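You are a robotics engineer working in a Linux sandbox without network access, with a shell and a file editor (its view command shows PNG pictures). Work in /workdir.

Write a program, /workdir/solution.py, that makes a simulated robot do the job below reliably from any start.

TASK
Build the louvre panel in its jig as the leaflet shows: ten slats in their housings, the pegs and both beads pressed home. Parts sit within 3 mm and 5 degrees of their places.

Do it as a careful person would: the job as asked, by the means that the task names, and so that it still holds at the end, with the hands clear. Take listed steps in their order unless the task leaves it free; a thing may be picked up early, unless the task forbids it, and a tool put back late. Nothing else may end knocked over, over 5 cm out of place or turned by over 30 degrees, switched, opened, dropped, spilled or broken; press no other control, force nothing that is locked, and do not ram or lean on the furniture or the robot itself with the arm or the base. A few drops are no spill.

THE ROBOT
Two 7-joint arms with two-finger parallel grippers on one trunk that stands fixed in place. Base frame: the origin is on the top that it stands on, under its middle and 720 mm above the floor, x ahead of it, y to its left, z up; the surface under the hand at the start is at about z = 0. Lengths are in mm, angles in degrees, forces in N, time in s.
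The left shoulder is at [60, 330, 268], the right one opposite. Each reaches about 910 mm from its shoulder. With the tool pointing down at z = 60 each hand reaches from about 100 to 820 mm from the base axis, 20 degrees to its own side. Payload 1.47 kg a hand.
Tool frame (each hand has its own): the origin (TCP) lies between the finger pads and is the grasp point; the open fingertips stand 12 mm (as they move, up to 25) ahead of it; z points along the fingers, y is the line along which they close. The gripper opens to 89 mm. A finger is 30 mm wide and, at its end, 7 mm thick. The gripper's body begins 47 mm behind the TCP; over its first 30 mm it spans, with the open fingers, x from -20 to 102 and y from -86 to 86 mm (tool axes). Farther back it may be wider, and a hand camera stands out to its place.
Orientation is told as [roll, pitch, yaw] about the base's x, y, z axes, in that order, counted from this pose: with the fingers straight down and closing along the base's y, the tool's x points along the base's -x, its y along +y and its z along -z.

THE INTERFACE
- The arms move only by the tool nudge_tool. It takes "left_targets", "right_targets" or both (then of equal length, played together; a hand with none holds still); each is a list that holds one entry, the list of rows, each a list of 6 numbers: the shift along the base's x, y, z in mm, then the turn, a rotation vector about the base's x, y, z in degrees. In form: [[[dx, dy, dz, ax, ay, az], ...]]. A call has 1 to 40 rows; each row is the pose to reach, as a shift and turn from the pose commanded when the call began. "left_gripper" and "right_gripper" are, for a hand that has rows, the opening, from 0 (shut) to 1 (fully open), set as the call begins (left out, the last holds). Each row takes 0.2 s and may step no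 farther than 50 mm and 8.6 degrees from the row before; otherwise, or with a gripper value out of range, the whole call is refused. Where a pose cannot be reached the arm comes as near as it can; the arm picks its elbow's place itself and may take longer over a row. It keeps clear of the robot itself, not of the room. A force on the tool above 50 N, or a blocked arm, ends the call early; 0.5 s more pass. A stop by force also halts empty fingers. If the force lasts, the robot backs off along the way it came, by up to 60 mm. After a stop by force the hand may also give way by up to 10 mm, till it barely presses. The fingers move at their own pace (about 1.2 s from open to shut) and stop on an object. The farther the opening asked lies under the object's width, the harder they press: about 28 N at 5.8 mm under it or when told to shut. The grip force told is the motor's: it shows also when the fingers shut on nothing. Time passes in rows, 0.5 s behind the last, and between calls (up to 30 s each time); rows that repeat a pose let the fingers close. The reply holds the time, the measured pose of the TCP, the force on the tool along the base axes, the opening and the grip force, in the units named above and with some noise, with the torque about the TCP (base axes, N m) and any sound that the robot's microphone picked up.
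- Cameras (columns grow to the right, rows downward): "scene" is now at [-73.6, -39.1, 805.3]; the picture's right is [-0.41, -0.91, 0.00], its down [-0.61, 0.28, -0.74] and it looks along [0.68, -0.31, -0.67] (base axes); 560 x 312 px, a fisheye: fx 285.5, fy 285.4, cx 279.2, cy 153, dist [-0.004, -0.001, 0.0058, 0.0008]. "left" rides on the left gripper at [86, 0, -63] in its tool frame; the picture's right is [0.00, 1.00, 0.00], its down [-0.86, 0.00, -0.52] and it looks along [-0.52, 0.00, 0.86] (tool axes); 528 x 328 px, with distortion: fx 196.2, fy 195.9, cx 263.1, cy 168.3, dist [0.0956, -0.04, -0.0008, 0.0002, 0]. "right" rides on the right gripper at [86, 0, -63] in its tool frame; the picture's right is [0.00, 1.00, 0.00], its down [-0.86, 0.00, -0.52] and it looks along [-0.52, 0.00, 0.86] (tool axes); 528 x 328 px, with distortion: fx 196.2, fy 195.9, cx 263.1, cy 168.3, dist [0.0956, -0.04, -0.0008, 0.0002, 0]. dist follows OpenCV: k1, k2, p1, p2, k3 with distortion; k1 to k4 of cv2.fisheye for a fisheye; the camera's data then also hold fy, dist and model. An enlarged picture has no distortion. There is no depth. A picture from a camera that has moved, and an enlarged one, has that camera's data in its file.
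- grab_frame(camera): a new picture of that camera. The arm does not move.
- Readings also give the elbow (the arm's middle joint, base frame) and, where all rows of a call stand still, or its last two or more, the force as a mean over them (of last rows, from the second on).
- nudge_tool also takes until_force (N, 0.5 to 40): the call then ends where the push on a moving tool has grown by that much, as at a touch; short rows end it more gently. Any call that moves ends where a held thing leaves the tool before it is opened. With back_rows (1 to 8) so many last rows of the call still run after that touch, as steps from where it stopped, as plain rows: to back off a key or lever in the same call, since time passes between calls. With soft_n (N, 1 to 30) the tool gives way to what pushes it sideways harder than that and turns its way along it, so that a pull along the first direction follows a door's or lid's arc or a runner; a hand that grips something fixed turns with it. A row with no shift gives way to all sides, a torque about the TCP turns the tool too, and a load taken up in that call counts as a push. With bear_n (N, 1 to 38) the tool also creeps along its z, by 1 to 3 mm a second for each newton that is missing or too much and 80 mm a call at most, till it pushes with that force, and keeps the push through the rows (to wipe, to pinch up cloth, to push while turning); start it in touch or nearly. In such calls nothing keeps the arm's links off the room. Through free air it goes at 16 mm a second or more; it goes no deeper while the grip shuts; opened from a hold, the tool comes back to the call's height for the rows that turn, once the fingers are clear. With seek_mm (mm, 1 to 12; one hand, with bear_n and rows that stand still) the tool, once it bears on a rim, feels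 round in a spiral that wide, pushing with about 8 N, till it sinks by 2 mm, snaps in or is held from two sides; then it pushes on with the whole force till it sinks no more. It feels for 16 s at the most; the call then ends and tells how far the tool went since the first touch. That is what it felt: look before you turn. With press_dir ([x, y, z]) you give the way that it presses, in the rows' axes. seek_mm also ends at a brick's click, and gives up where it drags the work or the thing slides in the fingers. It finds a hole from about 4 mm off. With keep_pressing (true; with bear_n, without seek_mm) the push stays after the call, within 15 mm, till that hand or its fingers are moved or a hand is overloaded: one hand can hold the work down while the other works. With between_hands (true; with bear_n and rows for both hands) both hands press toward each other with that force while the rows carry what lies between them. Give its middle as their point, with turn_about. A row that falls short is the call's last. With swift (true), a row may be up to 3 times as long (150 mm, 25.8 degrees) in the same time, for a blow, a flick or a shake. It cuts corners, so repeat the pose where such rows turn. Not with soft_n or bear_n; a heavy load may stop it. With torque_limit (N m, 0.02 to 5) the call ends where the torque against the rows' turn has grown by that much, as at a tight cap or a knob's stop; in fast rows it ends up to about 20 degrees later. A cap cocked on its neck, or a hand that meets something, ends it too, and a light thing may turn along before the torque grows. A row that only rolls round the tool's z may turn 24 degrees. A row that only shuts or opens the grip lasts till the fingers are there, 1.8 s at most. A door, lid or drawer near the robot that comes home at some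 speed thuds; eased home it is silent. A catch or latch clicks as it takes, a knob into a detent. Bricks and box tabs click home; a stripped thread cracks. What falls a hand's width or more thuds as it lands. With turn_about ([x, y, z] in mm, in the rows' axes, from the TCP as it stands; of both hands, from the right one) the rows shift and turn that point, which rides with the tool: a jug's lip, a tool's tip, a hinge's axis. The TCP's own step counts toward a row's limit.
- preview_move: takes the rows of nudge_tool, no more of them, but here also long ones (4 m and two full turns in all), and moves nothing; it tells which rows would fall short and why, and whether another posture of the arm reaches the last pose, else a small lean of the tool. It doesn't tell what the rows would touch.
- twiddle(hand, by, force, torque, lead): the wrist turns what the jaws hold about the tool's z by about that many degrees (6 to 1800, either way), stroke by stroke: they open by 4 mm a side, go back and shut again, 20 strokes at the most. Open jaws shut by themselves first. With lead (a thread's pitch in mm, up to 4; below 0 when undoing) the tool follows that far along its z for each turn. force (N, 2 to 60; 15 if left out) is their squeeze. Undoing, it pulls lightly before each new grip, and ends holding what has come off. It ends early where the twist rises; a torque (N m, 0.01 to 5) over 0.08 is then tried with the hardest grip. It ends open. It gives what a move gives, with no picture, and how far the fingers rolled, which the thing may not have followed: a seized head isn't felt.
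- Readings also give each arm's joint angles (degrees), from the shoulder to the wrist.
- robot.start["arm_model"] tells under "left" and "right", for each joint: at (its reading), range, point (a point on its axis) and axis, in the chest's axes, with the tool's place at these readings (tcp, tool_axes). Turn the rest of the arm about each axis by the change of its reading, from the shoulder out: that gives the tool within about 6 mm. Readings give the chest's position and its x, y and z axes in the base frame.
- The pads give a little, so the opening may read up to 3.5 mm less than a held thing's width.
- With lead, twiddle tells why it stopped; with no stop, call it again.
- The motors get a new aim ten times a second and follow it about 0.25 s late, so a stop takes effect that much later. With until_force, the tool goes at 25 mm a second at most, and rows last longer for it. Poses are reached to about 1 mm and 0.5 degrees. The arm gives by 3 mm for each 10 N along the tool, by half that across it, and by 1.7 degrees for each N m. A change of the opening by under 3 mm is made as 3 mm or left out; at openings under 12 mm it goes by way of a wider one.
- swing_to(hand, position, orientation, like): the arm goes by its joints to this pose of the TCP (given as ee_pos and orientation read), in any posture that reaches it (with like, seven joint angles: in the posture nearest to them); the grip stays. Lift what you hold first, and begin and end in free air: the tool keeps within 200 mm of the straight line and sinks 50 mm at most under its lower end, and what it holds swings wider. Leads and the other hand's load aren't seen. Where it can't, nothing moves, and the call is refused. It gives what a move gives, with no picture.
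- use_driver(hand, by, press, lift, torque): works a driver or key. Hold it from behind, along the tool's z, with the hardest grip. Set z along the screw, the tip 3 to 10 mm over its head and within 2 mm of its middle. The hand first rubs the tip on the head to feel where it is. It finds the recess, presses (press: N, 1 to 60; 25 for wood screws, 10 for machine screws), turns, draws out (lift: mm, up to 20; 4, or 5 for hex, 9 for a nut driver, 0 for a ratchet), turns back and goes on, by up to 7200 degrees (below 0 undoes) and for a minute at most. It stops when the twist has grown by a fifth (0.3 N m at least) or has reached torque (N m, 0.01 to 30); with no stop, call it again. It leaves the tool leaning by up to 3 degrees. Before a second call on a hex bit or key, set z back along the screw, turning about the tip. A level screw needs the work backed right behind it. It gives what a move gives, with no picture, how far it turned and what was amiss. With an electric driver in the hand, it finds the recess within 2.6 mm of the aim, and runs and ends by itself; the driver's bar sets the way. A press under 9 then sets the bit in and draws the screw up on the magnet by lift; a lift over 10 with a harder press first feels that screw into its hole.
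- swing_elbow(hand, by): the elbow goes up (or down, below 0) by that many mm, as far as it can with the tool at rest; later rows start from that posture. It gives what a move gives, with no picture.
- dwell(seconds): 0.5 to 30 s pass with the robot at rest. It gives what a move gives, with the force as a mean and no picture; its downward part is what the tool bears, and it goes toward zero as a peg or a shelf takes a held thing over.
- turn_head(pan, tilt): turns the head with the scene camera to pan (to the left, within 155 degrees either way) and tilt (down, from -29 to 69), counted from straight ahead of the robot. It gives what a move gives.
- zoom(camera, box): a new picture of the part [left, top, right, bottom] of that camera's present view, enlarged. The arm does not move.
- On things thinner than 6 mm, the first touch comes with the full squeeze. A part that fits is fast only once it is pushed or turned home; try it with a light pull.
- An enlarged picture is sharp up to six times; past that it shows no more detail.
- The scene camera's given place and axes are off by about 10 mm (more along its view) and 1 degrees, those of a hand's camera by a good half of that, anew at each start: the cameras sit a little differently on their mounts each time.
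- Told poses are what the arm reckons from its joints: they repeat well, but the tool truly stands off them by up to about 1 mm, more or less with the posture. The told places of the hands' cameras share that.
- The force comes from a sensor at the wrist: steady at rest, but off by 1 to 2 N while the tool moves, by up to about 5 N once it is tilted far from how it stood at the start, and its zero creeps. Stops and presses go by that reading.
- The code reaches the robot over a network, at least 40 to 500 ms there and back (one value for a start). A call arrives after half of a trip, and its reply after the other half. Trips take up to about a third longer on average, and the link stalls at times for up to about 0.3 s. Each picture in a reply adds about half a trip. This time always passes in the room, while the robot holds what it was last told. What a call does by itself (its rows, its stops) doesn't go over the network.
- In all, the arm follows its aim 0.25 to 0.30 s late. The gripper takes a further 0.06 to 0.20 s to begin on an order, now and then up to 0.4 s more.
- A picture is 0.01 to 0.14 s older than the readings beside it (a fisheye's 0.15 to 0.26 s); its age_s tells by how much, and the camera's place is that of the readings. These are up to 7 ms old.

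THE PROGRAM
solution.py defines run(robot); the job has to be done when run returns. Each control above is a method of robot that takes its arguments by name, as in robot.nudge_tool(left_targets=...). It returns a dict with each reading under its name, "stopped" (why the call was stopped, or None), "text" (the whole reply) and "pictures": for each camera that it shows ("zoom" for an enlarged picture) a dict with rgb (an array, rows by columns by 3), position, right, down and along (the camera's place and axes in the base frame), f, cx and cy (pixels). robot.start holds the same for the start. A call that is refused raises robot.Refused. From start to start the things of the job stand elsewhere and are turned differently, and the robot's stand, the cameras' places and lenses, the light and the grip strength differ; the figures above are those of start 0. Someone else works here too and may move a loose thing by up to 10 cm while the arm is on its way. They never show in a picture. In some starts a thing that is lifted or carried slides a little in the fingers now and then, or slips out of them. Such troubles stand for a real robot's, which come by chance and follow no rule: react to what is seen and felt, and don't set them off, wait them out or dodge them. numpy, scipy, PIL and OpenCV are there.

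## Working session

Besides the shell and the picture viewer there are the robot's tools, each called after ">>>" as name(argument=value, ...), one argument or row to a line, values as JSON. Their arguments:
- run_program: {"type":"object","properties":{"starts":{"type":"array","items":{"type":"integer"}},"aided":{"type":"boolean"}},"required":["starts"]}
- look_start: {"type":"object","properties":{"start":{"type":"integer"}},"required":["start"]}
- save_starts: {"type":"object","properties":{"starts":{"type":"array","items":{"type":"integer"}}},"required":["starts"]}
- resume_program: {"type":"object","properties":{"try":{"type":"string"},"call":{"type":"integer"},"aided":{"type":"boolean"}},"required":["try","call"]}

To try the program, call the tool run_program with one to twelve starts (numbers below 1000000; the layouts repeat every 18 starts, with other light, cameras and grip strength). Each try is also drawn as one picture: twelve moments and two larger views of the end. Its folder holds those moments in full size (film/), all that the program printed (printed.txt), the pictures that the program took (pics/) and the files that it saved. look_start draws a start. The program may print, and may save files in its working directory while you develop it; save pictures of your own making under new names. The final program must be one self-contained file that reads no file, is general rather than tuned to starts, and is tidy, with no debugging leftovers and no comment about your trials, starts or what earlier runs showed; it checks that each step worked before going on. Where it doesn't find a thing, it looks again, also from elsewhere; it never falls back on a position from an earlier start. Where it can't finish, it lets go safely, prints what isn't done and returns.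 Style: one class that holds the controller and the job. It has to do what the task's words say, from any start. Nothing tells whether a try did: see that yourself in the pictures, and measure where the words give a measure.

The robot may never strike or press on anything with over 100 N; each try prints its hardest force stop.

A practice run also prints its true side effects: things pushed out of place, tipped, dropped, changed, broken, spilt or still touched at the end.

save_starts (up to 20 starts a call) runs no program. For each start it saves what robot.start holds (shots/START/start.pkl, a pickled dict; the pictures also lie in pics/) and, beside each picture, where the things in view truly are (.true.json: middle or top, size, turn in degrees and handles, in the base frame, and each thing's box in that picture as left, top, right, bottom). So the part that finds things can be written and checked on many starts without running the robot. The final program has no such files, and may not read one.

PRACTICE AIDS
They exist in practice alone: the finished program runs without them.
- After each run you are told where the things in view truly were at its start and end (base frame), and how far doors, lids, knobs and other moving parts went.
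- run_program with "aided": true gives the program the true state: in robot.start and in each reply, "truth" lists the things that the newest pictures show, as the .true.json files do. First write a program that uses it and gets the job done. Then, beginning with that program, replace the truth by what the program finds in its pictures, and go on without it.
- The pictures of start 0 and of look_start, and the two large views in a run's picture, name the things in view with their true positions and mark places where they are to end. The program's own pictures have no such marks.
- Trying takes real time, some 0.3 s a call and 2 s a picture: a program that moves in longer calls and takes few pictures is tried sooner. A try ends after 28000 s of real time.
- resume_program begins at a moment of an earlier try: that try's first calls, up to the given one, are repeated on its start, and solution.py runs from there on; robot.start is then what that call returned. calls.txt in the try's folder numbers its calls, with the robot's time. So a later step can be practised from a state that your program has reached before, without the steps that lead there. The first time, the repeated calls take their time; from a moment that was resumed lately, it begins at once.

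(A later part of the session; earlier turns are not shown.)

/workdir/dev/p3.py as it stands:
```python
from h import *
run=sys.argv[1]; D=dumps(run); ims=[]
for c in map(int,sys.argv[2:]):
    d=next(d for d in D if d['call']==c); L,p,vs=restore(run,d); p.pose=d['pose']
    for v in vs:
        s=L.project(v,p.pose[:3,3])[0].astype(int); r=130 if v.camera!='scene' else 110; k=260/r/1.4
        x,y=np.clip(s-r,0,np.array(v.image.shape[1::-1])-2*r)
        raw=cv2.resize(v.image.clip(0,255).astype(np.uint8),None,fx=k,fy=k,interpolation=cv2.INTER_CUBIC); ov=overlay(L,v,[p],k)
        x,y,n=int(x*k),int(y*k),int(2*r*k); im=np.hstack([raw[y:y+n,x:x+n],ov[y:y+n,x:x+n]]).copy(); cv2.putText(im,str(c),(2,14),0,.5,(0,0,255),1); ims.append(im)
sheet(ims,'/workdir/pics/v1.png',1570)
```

View /workdir/pics/v1.png

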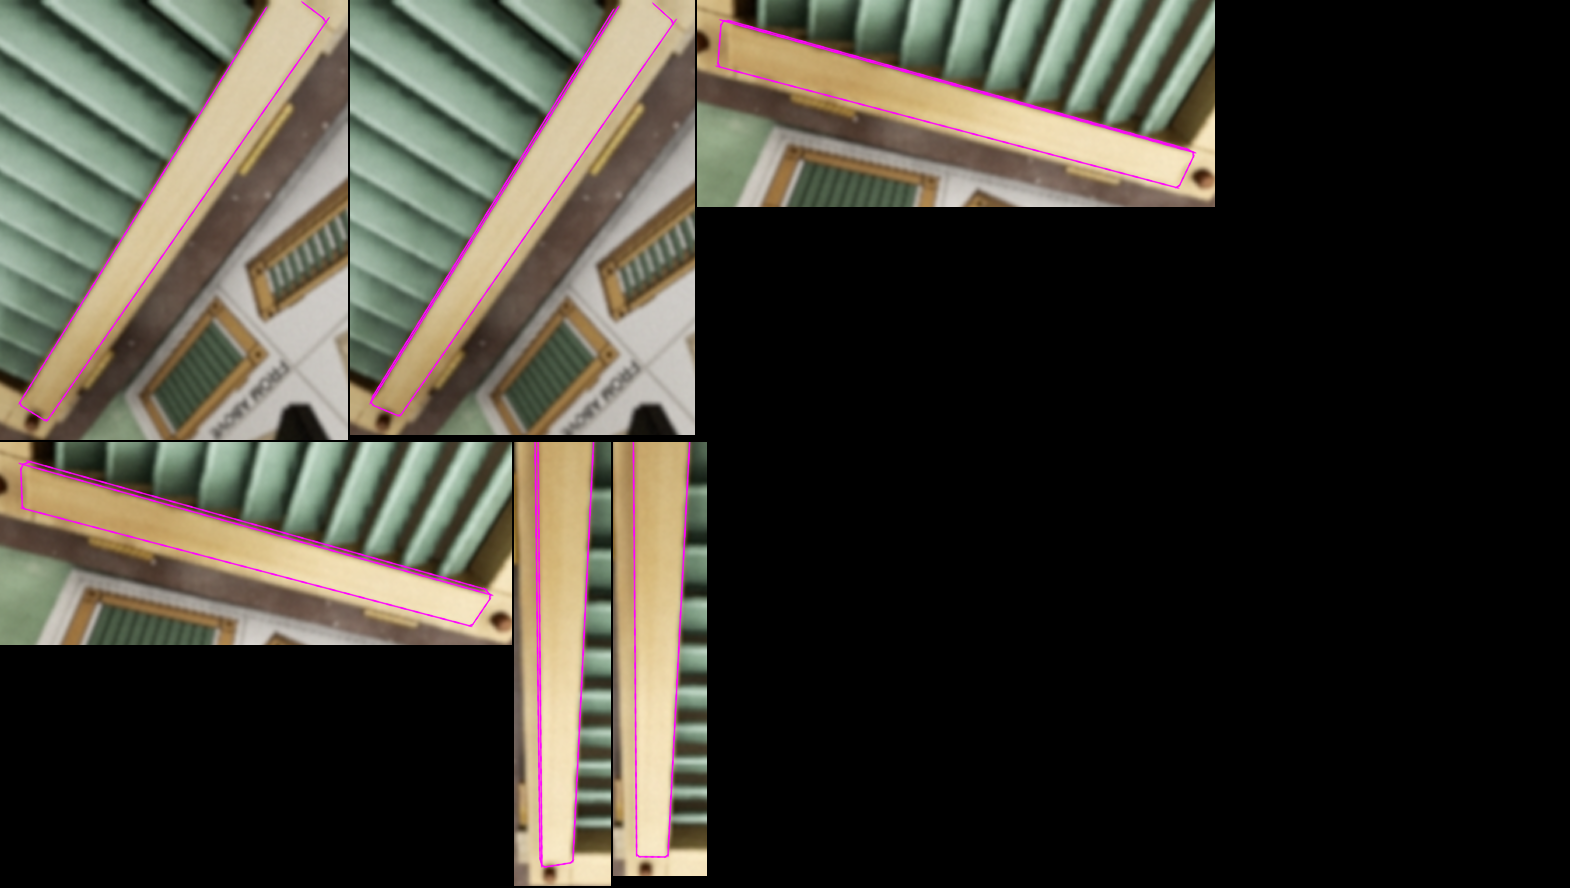

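```bash
cd /workdir; awk '/fill peg 4/{f=1} f' runs/039_start59/log.txt | cut -c1-200 | head -48; echo; awk '/fill peg 4/{f=1} f' runs/039_start60/log.txt | cut -c1-170 | grep -v "^ *frame" | head -120
```

```text
> fill peg 4 t=608
 plan peg@[ 603.8 -456.7   21.3   -4.7   -3.3 -110. ] 2.4s 
      right [22.   0.  21.1  0.   0.   0. ] w13 
      left [-13.  -18.1   0.   90.    0.    0. ] w8 
      right [ 36.1   0.    0.  -35.2  84.9 -35.2] w13
 > pick right grip [22.   0.  21.1  0.   0.   0. ] w13 o19 of peg@[ 603.8 -456.7   21.3   -4.7   -3.3 -110. ] t=608
  refit 0.52 last 0.51 peg@[ 603.6 -458.    21.4   -4.7   -3.3 -110.3] err [-1.4 -2.   0.4] yaw -17.0 tilt 85 #299
  refit 0.54 last 0.46 peg@[ 603.8 -456.9   21.2   -4.7   -3.2 -110.2] err [-1.2 -0.9  0.2] yaw -17.0 tilt 85 #302
  . #304 r {'until_force': 4} [596.8, -475.8, 43.5] F [0.2, -0.2, 0.3] T [0.05, -0.01, 0.0] w 18.9 J [-14, 31, 0, 107, -8, 43, -78]  
  . #305 r  [596.9, -475.6, 44.5] F [0.0, -0.1, 0.3] T [0.03, -0.03, 0.0] w 12.7 J [-14, 31, 0, 107, -8, 43, -78]  
   refit 0.54 last 0.52 peg@[ 603.5 -455.8   71.5   -3.    -2.3 -109.5] err [-0.5  0.2  0.5] yaw -16.0 tilt 85 #308
   held [22.5  0.4 21.6  0.  -1.7 -0.4]
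 plan peg@[ 603.5 -455.8   71.5   -3.    -2.3 -109.5] 2.3s 
      right [22.5  0.4 21.6  0.  -1.7 -0.4] w13 
      left [-13.  -18.1   0.   90.    0.    0. ] w8 
      right [ 36.1   0.    0.  -35.2  84.9 -35.2] w13
 > hand_over left grip [-13.  -18.1   0.   90.    0.    0. ] w8 o22 of peg@[ 603.5 -455.8   71.5   -3.    -2.3 -109.5] t=628
  DROP peg@[ 590.5 -320.3   94.    12.2   14.1 -140.1]
  !! hand_over the peg slipped out of the fingers
 > find peg@None t=636
  search 0.61 peg@[ 557.1 -337.8   20.8    1.1   -5.2  -16. ] err [-0.9 -0.8 -0.2] yaw -95.0 tilt 85 1.5s
  refit 0.61 last 0.58 peg@[ 557.3 -337.5   21.7    0.6   -5.2  -15.8] err [-0.7 -0.5  0.7] yaw -95.0 tilt 85 #325
 plan peg@[ 557.3 -337.5   21.7   -0.7   -5.   -15.8] 0.1s
 > drag peg@[ 557.3 -337.5   21.7   -0.7   -5.   -15.8] t=666
  . #326 r  [557.8, -337.5, 91.3] F [0.1, -0.1, 0.6] T [0.02, -0.02, 0.0] w 0.0 J [0, 16, -1, 121, 1, 43, -1]  
  . #327 r {'until_force': 3} [557.8, -337.3, 52.1] F [-0.1, 0.1, 1.6] T [-0.04, -0.16, 0.0] w 0.0 J [0, 20, -1, 122, 1, 37, -1] row 23 (right hand): TOUCH; the commanded pose now lies on the row's l 
  . #329 r {'until_force': 12} [518.5, -337.9, 51.3] F [1.9, -0.4, 4.3] T [-0.07, -0.07, 0.04] w 0.0 J [0, 15, -1, 131, 0, 34, -1]  
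 > find peg@None t=686
  search 0.57 peg@[ 557.  -339.1   21.5   -0.5   -6.2  -17.5] err [ 0.  -1.1  0.5] yaw -84.0 tilt 85 1.6s
  refit 0.61 last 0.56 peg@[ 556.9 -339.    21.6   -1.    -5.   -17.3] err [-0.1 -1.   0.6] yaw -84.0 tilt 85 #345
 plan peg@[ 556.9 -339.    21.6   -0.8   -5.1  -17.3] 0.1s
 > drag peg@[ 556.9 -339.    21.6   -0.8   -5.1  -17.3] t=716
  . #346 r  [557.4, -338.7, 91.3] F [-0.5, 0.0, 0.8] T [0.0, -0.11, 0.0] w 0.0 J [0, 16, -1, 121, 0, 43, -2]  
  . #347 r {'until_force': 3} [557.5, -338.7, 52.2] F [0.2, -0.3, 1.5] T [0.02, -0.09, 0.0] w 0.0 J [0, 20, -1, 122, 1, 37, -2] row 23 (right hand): TOUCH; the commanded pose now lies on the row's l 
  . #349 r {'until_force': 12} [573.1, -339.0, 51.8] F [1.2, 0.0, 2.9] T [-0.02, -0.09, -0.01] w 0.0 J [0, 23, -1, 118, 1, 39, -2] row 7 (right hand): TOUCH; the commanded pose now lies on the row's l
 > find peg@None t=734
  search 0.55 peg@[ 559.6 -339.2   22.    -1.    -6.3  -18.4] err [-0.4 -1.2  1. ] yaw -84.0 tilt 85 1.6s
  refit 0.62 last 0.56 peg@[ 559.6 -339.1   21.6   -0.8   -5.3  -17.4] err [-0.4 -1.1  0.6] yaw -84.0 tilt 85 #365
 plan peg@[ 559.6 -339.1   21.6   -0.8   -5.3  -17.3] 0.1s
 > drag peg@[ 559.6 -339.1   21.6   -0.8   -5.3  -17.3] t=764
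  . #366 r  [559.4, -338.9, 91.1] F [-0.2, -0.1, 0.3] T [0.01, -0.07, -0.01] w 0.0 J [2, 16, -3, 121, 1, 43, -2]  
  . #367 r {'until_force': 3} [559.7, -339.4, 52.4] F [0.1, 0.2, 1.5] T [-0.03, -0.12, 0.01] w 0.0 J [1, 21, -2, 122, 2, 37, -2] row 22 (right hand): TOUCH; the commanded pose now lies on the row's l 
  . #369 r {'until_force': 12} [542.9, -329.0, 48.6] F [-0.5, -0.6, 0.0] T [-0.04, -0.04, 0.02] w 0.0 J [3, 19, -2, 126, 1, 35, 0] row 10 (right hand): TOUCH; the commanded pose now lies on the row's 
 > find peg@None t=783
  search 0.55 peg@[ 559.5 -337.    21.6   -0.5   -5.9  -15.3] err [-0.5 -1.   0.6] yaw -98.0 tilt 85 1.5s
  refit 0.60 last 0.53 peg@[ 559.4 -336.8   21.5   -1.2   -5.1  -15.4] err [-0.6 -0.8  0.5] yaw -98.0 tilt 85 #385
 plan peg@[ 559.4 -336.8   21.5   -0.7   -5.2  -15.3] 0.1s
 > drag peg@[ 559.4 -336.8   21.5   -0.7   -5.2  -15.3] t=813

> fill peg 4 t=633
 plan peg@[ 581.  -461.8   22.    -9.3   -0.2 -177. ] 0.5s 
      right [-13.    0.   22.6   0.    0.    0. ] w8 
      left [ 37.5   3.1   3.1  88.5  47.8 115.4] w13
 > pick right grip [-13.    0.   22.6   0.    0.    0. ] w8 o26 of peg@[ 581.  -461.8   22.    -9.3   -0.2 -177. ] t=633
  refit 0.65 last 0.61 peg@[ 582.5 -461.4   21.9   -9.2   -0.1 -178.1] err [-0.5 -0.4  0.9] yaw 93.0 tilt 85 #316
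  refit 0.66 last 0.60 peg@[ 582.1 -461.5   21.7   -9.    -0.1 -178.1] err [-0.9 -0.5  0.7] yaw 93.0 tilt 85 #319
  . #321 r {'until_force': 4} [597.8, -460.8, 41.5] F [-0.3, 0.0, 1.2] T [0.02, -0.08, -0.01] w 25.8 J [12, 37, -29, 101, 20, 52, -28]  
  . #322 r  [597.8, -460.8, 41.4] F [-0.3, -0.3, 0.3] T [0.03, -0.05, -0.01] w 8.0 J [12, 37, -29, 101, 20, 52, -28]  
   refit 0.36 last 0.29 peg@[ 581.2 -461.3   71.4   -6.5   -0.1 -178.3] err [-0.8 -0.3  0.4] yaw 93.0 tilt 86 #325
   held [-14.   -0.1  21.2  -0.   -1.5   0. ]
 plan peg@[ 581.2 -461.3   71.4   -6.5   -0.1 -178.3] 0.2s 
      right [-14.   -0.1  21.2  -0.   -1.5   0. ] w8 
      left [ 37.5   3.1   3.1  88.5  47.8 115.4] w13
 > hand_over left grip [ 37.5   3.1   3.1  88.5  47.8 115.4] w13 o27 of peg@[ 581.2 -461.3   71.4   -6.5   -0.1 -178.3] t=650
   refit 0.36 last 0.27 peg@[495.5 -84.  124.2  35.5 -29.4  75.7] err [-0.5 -2.   2.2] yaw 1.0 tilt 55 #328
   held [-10.4  -0.2  20.7  -0.    5.5   0. ]
  refit 0.49 last 0.47 peg@[496.2 -80.6 120.8  35.7 -29.8  76.4] err [ 0.2  1.4 -1.2] yaw 1.0 tilt 55 #332
  . #334 l {'until_force': 4} [499.0, -55.6, 148.8] F [0.7, -0.6, 0.4] T [0.11, 0.09, -0.06] w 27.0 J [9, 19, 28, 118, 44, 30, 43]  
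  . #335 l  [499.4, -55.0, 148.6] F [0.9, -0.2, 0.2] T [0.11, 0.1, -0.08] w 13.3 J [9, 19, 28, 118, 44, 30, 42]  
   refit 0.23 last 0.23 peg@[496.7 -80.6 120.6  35.7 -30.3  76.9] err [ 0.7  2.4 -1.4] yaw 1.0 tilt 55 #340
  !! hand_over the peg does not sit in the fingers as it should
 > insert peg 4 t=686
   refit 0.30 last 0.33 peg@[ 413.7 -295.8  109.1    3.9  -86.8   -4.3] err [ 0.7 -0.8  1.1] yaw -90.0 tilt 7 #344
  !! insert the peg does not sit in the fingers as it should
 > insert peg 4 t=693
   refit 0.34 last 0.37 peg@[ 414.  -297.   108.9    0.3  -89.8   -0.7] err [-0.   0.   0.9] yaw -90.0 tilt 3 #348
   held [ 37.1   6.1   3.1  75.4  62.7 109.1]
   refit 0.32 last 0.31 peg@[ 413.9 -297.4   88.7   -0.5  -90.4    0.5] err [ 0.9 -0.4 -0.3] yaw -90.0 tilt 3 #351
  !! insert the peg does not sit in the fingers as it should
 > lay_down t=700
  . #353 l {'until_force': 3} [656.0, 58.2, 73.2] F [0.4, -0.5, 0.6] T [0.08, 0.05, 0.01] w 12.9 J [32, 47, -10, 75, 9, 59, 110] row 22 (left hand): TOUCH; the commanded 
 > find peg@None t=717
  search 0.56 peg@[655.9  67.3  20.6   6.5  -0.1  94.8] err [-0.1 -0.7 -0.4] yaw 13.0 tilt 85 1.5s
  refit 0.62 last 0.61 peg@[656.   67.2  20.8   6.8  -0.3  94.9] err [-0.  -0.8 -0.2] yaw 13.0 tilt 85 #371
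 plan peg@[656.   67.2  20.8   3.8  -3.5  94.8] 0.5s 
      left [-13.    0.   22.6   0.    0.    0. ] w8 
      right [ 36.1   0.   -0.  -69.3  69.3 -69.3] w13
 > pick left grip [-13.    0.   22.6   0.    0.    0. ] w8 o26 of peg@[656.   67.2  20.8   3.8  -3.5  94.8] t=750
  refit 0.64 last 0.62 peg@[655.8  66.8  20.8   3.8  -3.4  94.7] err [-0.2 -1.2 -0.2] yaw 13.0 tilt 85 #374
  . #375 l  [657.2, 48.4, 86.7] F [0.5, -0.7, -0.1] T [0.1, 0.06, 0.02] w 26.2 J [17, 50, 16, 68, -17, 67, -50]  
  refit 0.67 last 0.63 peg@[655.9  66.8  20.9   3.7  -3.4  94.8] err [-0.1 -1.2 -0.1] yaw 13.0 tilt 85 #377
  . #378 l  [657.3, 49.5, 77.4] F [0.0, -0.8, -0.3] T [0.11, 0.01, 0.01] w 26.2 J [16, 50, 16, 69, -18, 66, -50]  
  . #379 l {'until_force': 4} [657.5, 52.0, 40.8] F [0.5, -1.2, 0.4] T [0.14, 0.04, 0.03] w 26.2 J [16, 53, 15, 70, -18, 62, -50]  
  . #380 l  [657.4, 52.0, 40.8] F [0.1, -0.9, 0.0] T [0.15, 0.03, 0.03] w 8.0 J [16, 53, 15, 70, -18, 62, -50]  
   refit 0.35 last 0.28 peg@[655.8  67.2  70.7   3.5  -3.2  94.8] err [-0.2 -1.8  0.7] yaw 11.0 tilt 86 #383
   held [-13.3  -0.1  20.9  -0.   -0.3  -0. ]
 plan peg@[655.8  67.2  70.7   3.5  -3.2  94.8] 0.2s 
      left [-13.3  -0.1  20.9  -0.   -0.3  -0. ] w8 
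      right [ 36.1   0.   -0.  -69.3  69.3 -69.3] w13
 > hand_over right grip [ 36.1   0.   -0.  -69.3  69.3 -69.3] w13 o27 of peg@[655.8  67.2  70.7   3.5  -3.2  94.8] t=772
  DROP peg@[496.6  81.6 124.4 -31.6 -33.  -86.2]
  !! hand_over the peg slipped out of the fingers
 > find peg@None t=783
  search 0.45 peg@[539.7  87.4  23.   -6.2  -0.2  88.3] err [-0.3 -2.6  2. ] yaw 176.0 tilt 85 1.5s
  refit 0.49 last 0.46 peg@[540.2  88.7  22.8  -4.3  -0.4  89.8] err [ 0.2 -1.3  1.8] yaw 176.0 tilt 85 #402
 plan peg@[540.2  88.7  22.8  -2.    2.   89.8] 0.1s
 > pick right PINCH [ -1.1  11.1  24.5  -3.8  37.3 175.5] w13 o23 of peg@[540.2  88.7  22.8  -2.    2.   89.8] t=817
  refit 0.52 last 0.52 peg@[538.2  88.1  22.9  -1.9   2.   87.2] err [-1.8 -1.9  1.9] yaw 176.0 tilt 85 #406
  refit 0.56 last 0.47 peg@[538.   88.1  22.9  -1.9   2.   85.5] err [-2.  -1.9  1.9] yaw 176.0 tilt 85 #409
  . #411 r {'until_force': 4} [527.6, 88.4, 47.0] F [-1.2, -0.6, 0.4] T [0.06, -0.15, 0.04] w 22.0 J [61, 37, -18, 105, -19, 26, -21]  
  . #412 r  [526.9, 89.8, 48.7] F [-1.4, -0.3, 3.1] T [0.16, -0.18, 0.06] w 0.0 J [61, 37, -18, 105, -19, 26, -21]  
  !! pick the fingers missed the peg
 > find peg@None t=845
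  search 0.49 peg@[543.4  90.6  22.7  18.7  -6.3  89. ] err [-0.6  1.6  1.7] yaw 179.0 tilt 85 1.5s
  refit 0.50 last 0.51 peg@[543.6  90.4  21.6  17.3  -3.9  87.2] err [-0.4  1.4  0.6] yaw 179.0 tilt 85 #432
 plan peg@[543.6  90.4  21.6  10.1 -10.7  86.4] 0.1s
 > pick right PINCH [   7.     5.9   29.6  -20.6  -18.5 -176.4] w12 o30 of peg@[543.6  90.4  21.6  10.1 -10.7  86.4] t=881
  refit 0.53 last 0.51 peg@[542.6  88.7  21.6  10.5 -10.5  89.6] err [-1.4 -0.3  0.6] yaw 179.0 tilt 85 #437
  refit 0.55 last 0.45 peg@[542.5  88.5  21.7  10.6 -10.3  91.2] err [-1.5 -0.5  0.7] yaw 179.0 tilt 85 #440
  . #442 r {'until_force': 4} [537.1, 88.2, 51.9] F [-1.2, -0.9, 1.2] T [0.11, -0.16, 0.02] w 30.8 J [58, 40, -18, 96, 5, 37, -50]  
  . #443 r  [537.1, 88.2, 52.1] F [-1.1, -0.9, 0.8] T [0.11, -0.15, 0.02] w 0.0 J [58, 39, -18, 96, 5, 37, -50]  
  !! pick the fingers missed the peg
 > find peg@None t=910
  search 0.45 peg@[543.5  88.3  23.3  -6.4   4.7  89.8] err [-0.5 -0.7  2.3] yaw 179.0 tilt 85 1.6s
  refit 0.47 last 0.46 peg@[543.9  88.6  22.9  -3.6   2.9  92.5] err [-0.1 -0.4  1.9] yaw 179.0 tilt 85 #461
 plan peg@[543.9  88.6  22.9  -3.4   3.2  92.5] 0.1s
 > pick right PINCH [ -1.8  11.1  24.1  -6.4  37.2 175.1] w13 o23 of peg@[543.9  88.6  22.9  -3.4   3.2  92.5] t=944
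  refit 0.48 last 0.47 peg@[542.3  87.8  22.9  -3.3   3.3  90.4] err [-1.7 -1.2  1.9] yaw 179.0 tilt 85 #466
  refit 0.52 last 0.44 peg@[541.4  87.7  22.9  -3.1   3.3  86.9] err [-2.6 -1.3  1.9] yaw 179.0 tilt 85 #469
  . #471 r {'until_force': 4} [531.1, 88.9, 45.3] F [-1.6, -0.4, 0.7] T [0.04, -0.19, 0.03] w 22.8 J [62, 38, -19, 105, -17, 25, -24]  
  . #472 r  [530.3, 90.5, 48.8] F [-4.3, -1.4, 5.9] T [0.18, -0.17, 0.08] w 0.0 J [62, 37, -19, 105, -17, 24, -24]  
  !! pick the fingers missed the peg
 > find peg@None t=974
  search 0.45 peg@[542.7  88.   23.1  -9.3   3.4  93.7] err [-0.3 -1.   2.1] yaw -179.0 tilt 85 1.6s
  refit 0.47 last 0.44 peg@[543.1  88.4  22.7  -5.6   0.5  94.3] err [ 0.1 -0.6  1.7] yaw -179.0 tilt 85 #492
 plan peg@[543.1  88.4  22.7  -3.3   3.   94.3] 0.1s
 > pick left PINCH [ -1.1   0.7  21.4   1.   -3.9 -30. ] w24 o30 of peg@[543.1  88.4  22.7  -3.3   3.   94.3] t=1010
  refit 0.50 last 0.52 peg@[542.8  89.   22.7  -3.2   3.1  91.7] err [-0.2 -0.   1.7] yaw -179.0 tilt 85 #495
  refit 0.54 last 0.48 peg@[542.3  89.   22.5  -3.2   3.2  90.2] err [-0.7 -0.   1.5] yaw -179.0 tilt 85 #498
  . #500 l {'until_force': 4} [541.6, 89.5, 43.4] F [-1.4, -0.1, 2.4] T [0.05, -0.08, 0.0] w 30.0 J [21, 28, 6, 112, -4, 40, -90]  
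  . #501 l  [537.4, 90.2, 40.1] F [-6.1, 0.5, 0.8] T [0.14, 0.09, 0.09] w 12.9 J [21, 28, 6, 113, -4, 40, -90]  
 > lay_down t=1034
  . #504 l {'until_force': 3} [656.6, 51.0, 39.9] F [0.1, -0.9, 0.5] T [0.12, -0.02, 0.01] w 12.9 J [34, 50, -13, 75, 12, 56, 19] row 21 (left hand): TOUCH; the commanded
  . #505 l  [656.6, 51.1, 40.9] F [0.0, -0.8, 0.0] T [0.11, 0.0, 0.01] w 38.4 J [34, 50, -13, 75, 12, 56, 19]  
 > find peg@None t=1049
  search 0.53 peg@[660.7  49.8  21.7  -4.1   0.3 179.9] err [-0.3 -1.2  0.7] yaw -93.0 tilt 85 1.6s
  refit 0.63 last 0.59 peg@[ 660.5   50.    20.9   -6.2   -0.2 -179.3] err [-0.5 -1.  -0.1] yaw -93.0 tilt 85 #521
 plan peg@[ 660.5   50.    20.9   -6.2   -0.  -179.3] 1.9s 
      left [22.   0.  21.1  0.   0.   0. ] w13 
      right [-13.   18.1  -0.  -90.   -0.   -0. ] w8 
      left [37.5  3.1 -3.1 31.4 98.9 41. ] w13
 > pick left grip [22.   0.  21.1  0.   0.   0. ] w13 o31 of peg@[ 660.5   50.    20.9   -6.2   -0.  -179.3] t=1079
  refit 0.56 last 0.61 peg@[ 660.8   49.9   20.9   -6.1   -0.  -179. ] err [-0.2 -1.1 -0.1] yaw -93.0 tilt 85 #524
  refit 0.60 last 0.57 peg@[ 660.9   49.9   20.7   -6.1   -0.  -179.2] err [-0.1 -1.1 -0.3] yaw -93.0 tilt 85 #527
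  . #529 l {'until_force': 4} [640.4, 49.5, 43.1] F [-0.1, -0.7, -0.1] T [0.1, -0.01, 0.02] w 30.8 J [33, 50, -12, 74, 12, 61, 20]  
  . #530 l  [640.5, 49.6, 43.3] F [0.0, -0.6, -0.3] T [0.08, 0.01, 0.02] w 12.9 J [33, 50, -12, 74, 12, 61, 20]  
   refit 0.55 last 0.50 peg@[ 662.8   49.1   71.2   -7.     0.2 -179.7] err [-0.2 -0.9  0.2] yaw -93.0 tilt 84 #533
   held [23.8 -0.5 20.1 -0.   0.5  0.4]
 plan peg@[ 662.8   49.1   71.2   -7.     0.2 -179.7] 1.8s 
      left [23.8 -0.5 20.1 -0.   0.5  0.4] w13 
      right [-13.   18.1  -0.  -90.   -0.   -0. ] w8 
      left [37.5  3.1 -3.1 31.4 98.9 41. ] w13
 > hand_over right grip [-13.   18.1  -0.  -90.   -0.   -0. ] w8 o22 of peg@[ 662.8   49.1   71.2   -7.     0.2 -179.7] t=1100
   refit 0.60 last 0.54 peg@[ 551.2   81.4  126.9    9.6  -62.4 -150. ] err [0.2 1.4 0.9] yaw -73.0 tilt 88 #536
   held [23.7 -0.3 19.9 -0.  -0.2  0.3]
  refit 0.63 last 0.61 peg@[ 550.3   79.3  125.9    8.2  -63.4 -151. ] err [-0.7 -0.7 -0.1] yaw -72.0 tilt 88 #540
  . #542 r {'until_force': 4} [566.6, 71.5, 138.1] F [-1.0, -0.8, 0.8] T [0.0, -0.13, -0.13] w 22.8 J [48, 41, -32, 88, 71, 73, -27]  
  . #543 r  [566.6, 71.4, 138.6] F [-1.5, 0.2, 1.8] T [-0.02, -0.12, -0.16] w 8.0 J [48, 41, -32, 88, 71, 73, -27]  
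   refit 0.30 last 0.25 peg@[ 549.6   79.2  126.1    7.7  -63.2 -149.9] err [-1.4 -0.8  0.1] yaw -72.0 tilt 89 #548
```

```bash
cd /workdir; awk '/fill rail 2/{f=1} f' runs/039_start68/log.txt | cut -c1-170 | grep -v "^ *frame" | head -40; cd dev; python3 p3.py ../runs/039_start60 340 344 351 383 548
```

```text
> fill rail 2 t=227
 > pick right grip [  0.    0.   21.7   0.    0.  180. ] w40 o58 of rail@[ 468.2 -602.5   31.8   -0.4    0.1    0.1] t=227
  refit 0.82 last 0.82 rail@[ 468.  -602.5   31.9   -0.4    0.1    0.1] err [ 1.  -0.5 -0.1] yaw 90.0 tilt 0 #115
  refit 0.84 last 0.79 rail@[ 467.9 -602.5   31.8   -0.4    0.1    0.1] err [ 0.9 -0.5 -0.2] yaw 90.0 tilt 0 #117
  . #119 r {'until_force': 4} [467.8, -602.0, 53.9] F [0.7, 0.1, 0.2] T [-0.01, 0.11, 0.0] w 58.1 J [12, 28, -46, 122, 30, 42, -55]  
  . #120 r  [468.0, -602.3, 54.1] F [0.6, 0.0, 0.2] T [-0.01, 0.08, 0.0] w 39.7 J [12, 28, -46, 122, 30, 42, -55]  
   refit 0.31 last 0.00 rail@[ 467.5 -602.7   80.9   -0.2    0.3    0.1] err [ 0.5 -0.7 -1.1] yaw 90.0 tilt 0 #123
   held [   0.     0.4   22.3    0.    -0.1 -179.9]
 > insert rail 2 t=244
  DROP rail@[ 486.5 -445.4   96.4   -0.3    0.1    0. ]
  !! insert the rail slipped out of the fingers
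 > find rail@None t=250
  search 0.41 rail@[ 488.3 -444.3   48.3  -33.2    0.7    2.3] err [ 1.3 -1.3  0.3] yaw 93.0 tilt 33 2.6s
  refit 0.40 last 0.45 rail@[ 488.2 -444.3   48.3  -33.4    0.7    2.3] err [ 1.2 -1.3  0.3] yaw 93.0 tilt 33 #137
  search 0.28 rail@[ 489.5 -445.3   48.3  145.1    3.4    0.4] err [ 2.5 -2.3  0.3] yaw 93.0 tilt 33 2.5s
  > take_stock t=278
   search 0.36 rail@[ 490.6 -446.2   48.8  138.5    2.4   -1.7] err [ 3.6 -3.2  0.8] yaw 93.0 tilt 33 7.2s
   refit 0.27 last 0.36 rail@[ 489.5 -446.3   52.5  142.4    0.3    2.5] err [ 2.5 -3.3  4.5] yaw 93.0 tilt 33 #158
   search 0.16 rail@[ 497.7 -347.1   30.7    0.2    0.5    0.3] err [ 10.7  95.9 -17.3] yaw 93.0 tilt 33 6.6s
  stock missing ['rail'] 15.5s
  search 0.24 rail@[ 498.1 -347.5   27.9    1.5    2.6    0.1] err [ 11.1  95.5 -20.1] yaw 93.0 tilt 33 2.1s
  search 0.31 rail@[ 498.4 -347.8   31.4   -0.7   -0.3   -0.1] err [ 11.4  95.2 -16.6] yaw 93.0 tilt 33 2.5s
  search 0.65 rail@[ 479.8 -445.    48.5  -36.8    2.     1.6] err [-7.2 -2.   0.5] yaw 93.0 tilt 33 2.4s
  refit 0.41 last 0.47 rail@[ 488.1 -444.2   48.   -34.1    0.7    2.3] err [ 1.1 -1.2 -0. ] yaw 93.0 tilt 33 #184
  search 0.53 rail@[ 474.1 -445.4   48.5  143.2    3.1   -0.2] err [-12.9  -2.4   0.5] yaw 93.0 tilt 33 2.3s
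  refit 0.30 last 0.32 rail@[ 489.  -444.7   47.5  146.     3.5   -0.3] err [ 2.  -1.7 -0.5] yaw 93.0 tilt 33 #190
  search 0.51 rail@[ 488.6 -437.9   57.6    1.3 -160.7   69. ] err [1.6 5.1 9.6] yaw 93.0 tilt 33 2.3s
  refit 0.24 last 0.29 rail@[ 488.8 -438.4   62.5   -0.6 -165.6   68.6] err [ 1.8  4.6 14.5] yaw 93.0 tilt 33 #196
  search 0.49 rail@[ 510.7 -451.1   52.5   53.     9.8    4.8] err [23.7 -8.1  4.5] yaw 93.0 tilt 33 2.1s
  refit 0.14 last 0.12 rail@[ 509.6 -450.9   50.8   55.    10.3    3. ] err [22.6 -7.9  2.8] yaw 93.0 tilt 33 #209
  search 0.33 rail@[ 495.4 -357.6   36.4   -5.9   -1.7   -2.2] err [  8.4  85.4 -11.6] yaw 93.0 tilt 33 1.9s
  refit 0.15 last 0.09 rail@[ 497.7 -357.4   33.9   -4.3   -2.7   -1.9] err [ 10.7  85.6 -14.1] yaw 93.0 tilt 33 #215
  search 0.21 rail@[ 488.  -446.   100.3   -2.2    1.5    4.3] err [ 1.  -3.  52.3] yaw 93.0 tilt 33 2.1s
  search 0.57 rail@[ 522.2 -443.7   46.9  -35.4    0.8    2.2] err [35.2 -0.7 -1.1] yaw 93.0 tilt 33 2.4s
  refit 0.42 last 0.41 rail@[ 488.2 -443.9   47.6  -32.8    0.8    2.3] err [ 1.2 -0.9 -0.4] yaw 93.0 tilt 33 #228
  search 0.36 rail@[ 524.5 -437.2   51.8 -113.5    0.6    3.3] err [37.5  5.8  3.8] yaw 93.0 tilt 33 2.4s
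  refit 0.24 last 0.28 rail@[ 487.  -440.3   53.5 -119.4    0.1    3.6] err [-0.   2.7  5.5] yaw 93.0 tilt 33 #234
  search 0.18 rail@[ 497.6 -347.1   31.7   -1.3    3.1    0.2] err [ 10.6  95.9 -16.3] yaw 93.0 tilt 33 2.3s
  search 0.03 rail@[ 468.7 -528.9   30.5    1.2   -1.9   -1.7] err [-18.3 -85.9 -17.5] yaw 93.0 tilt 33 2.1s
  search 0.73 rail@[733.  -62.5  23.8 -41.1 -41.5  83.3] err [235.  -55.5  -8.2] yaw 90.0 tilt 0 2.2s
```

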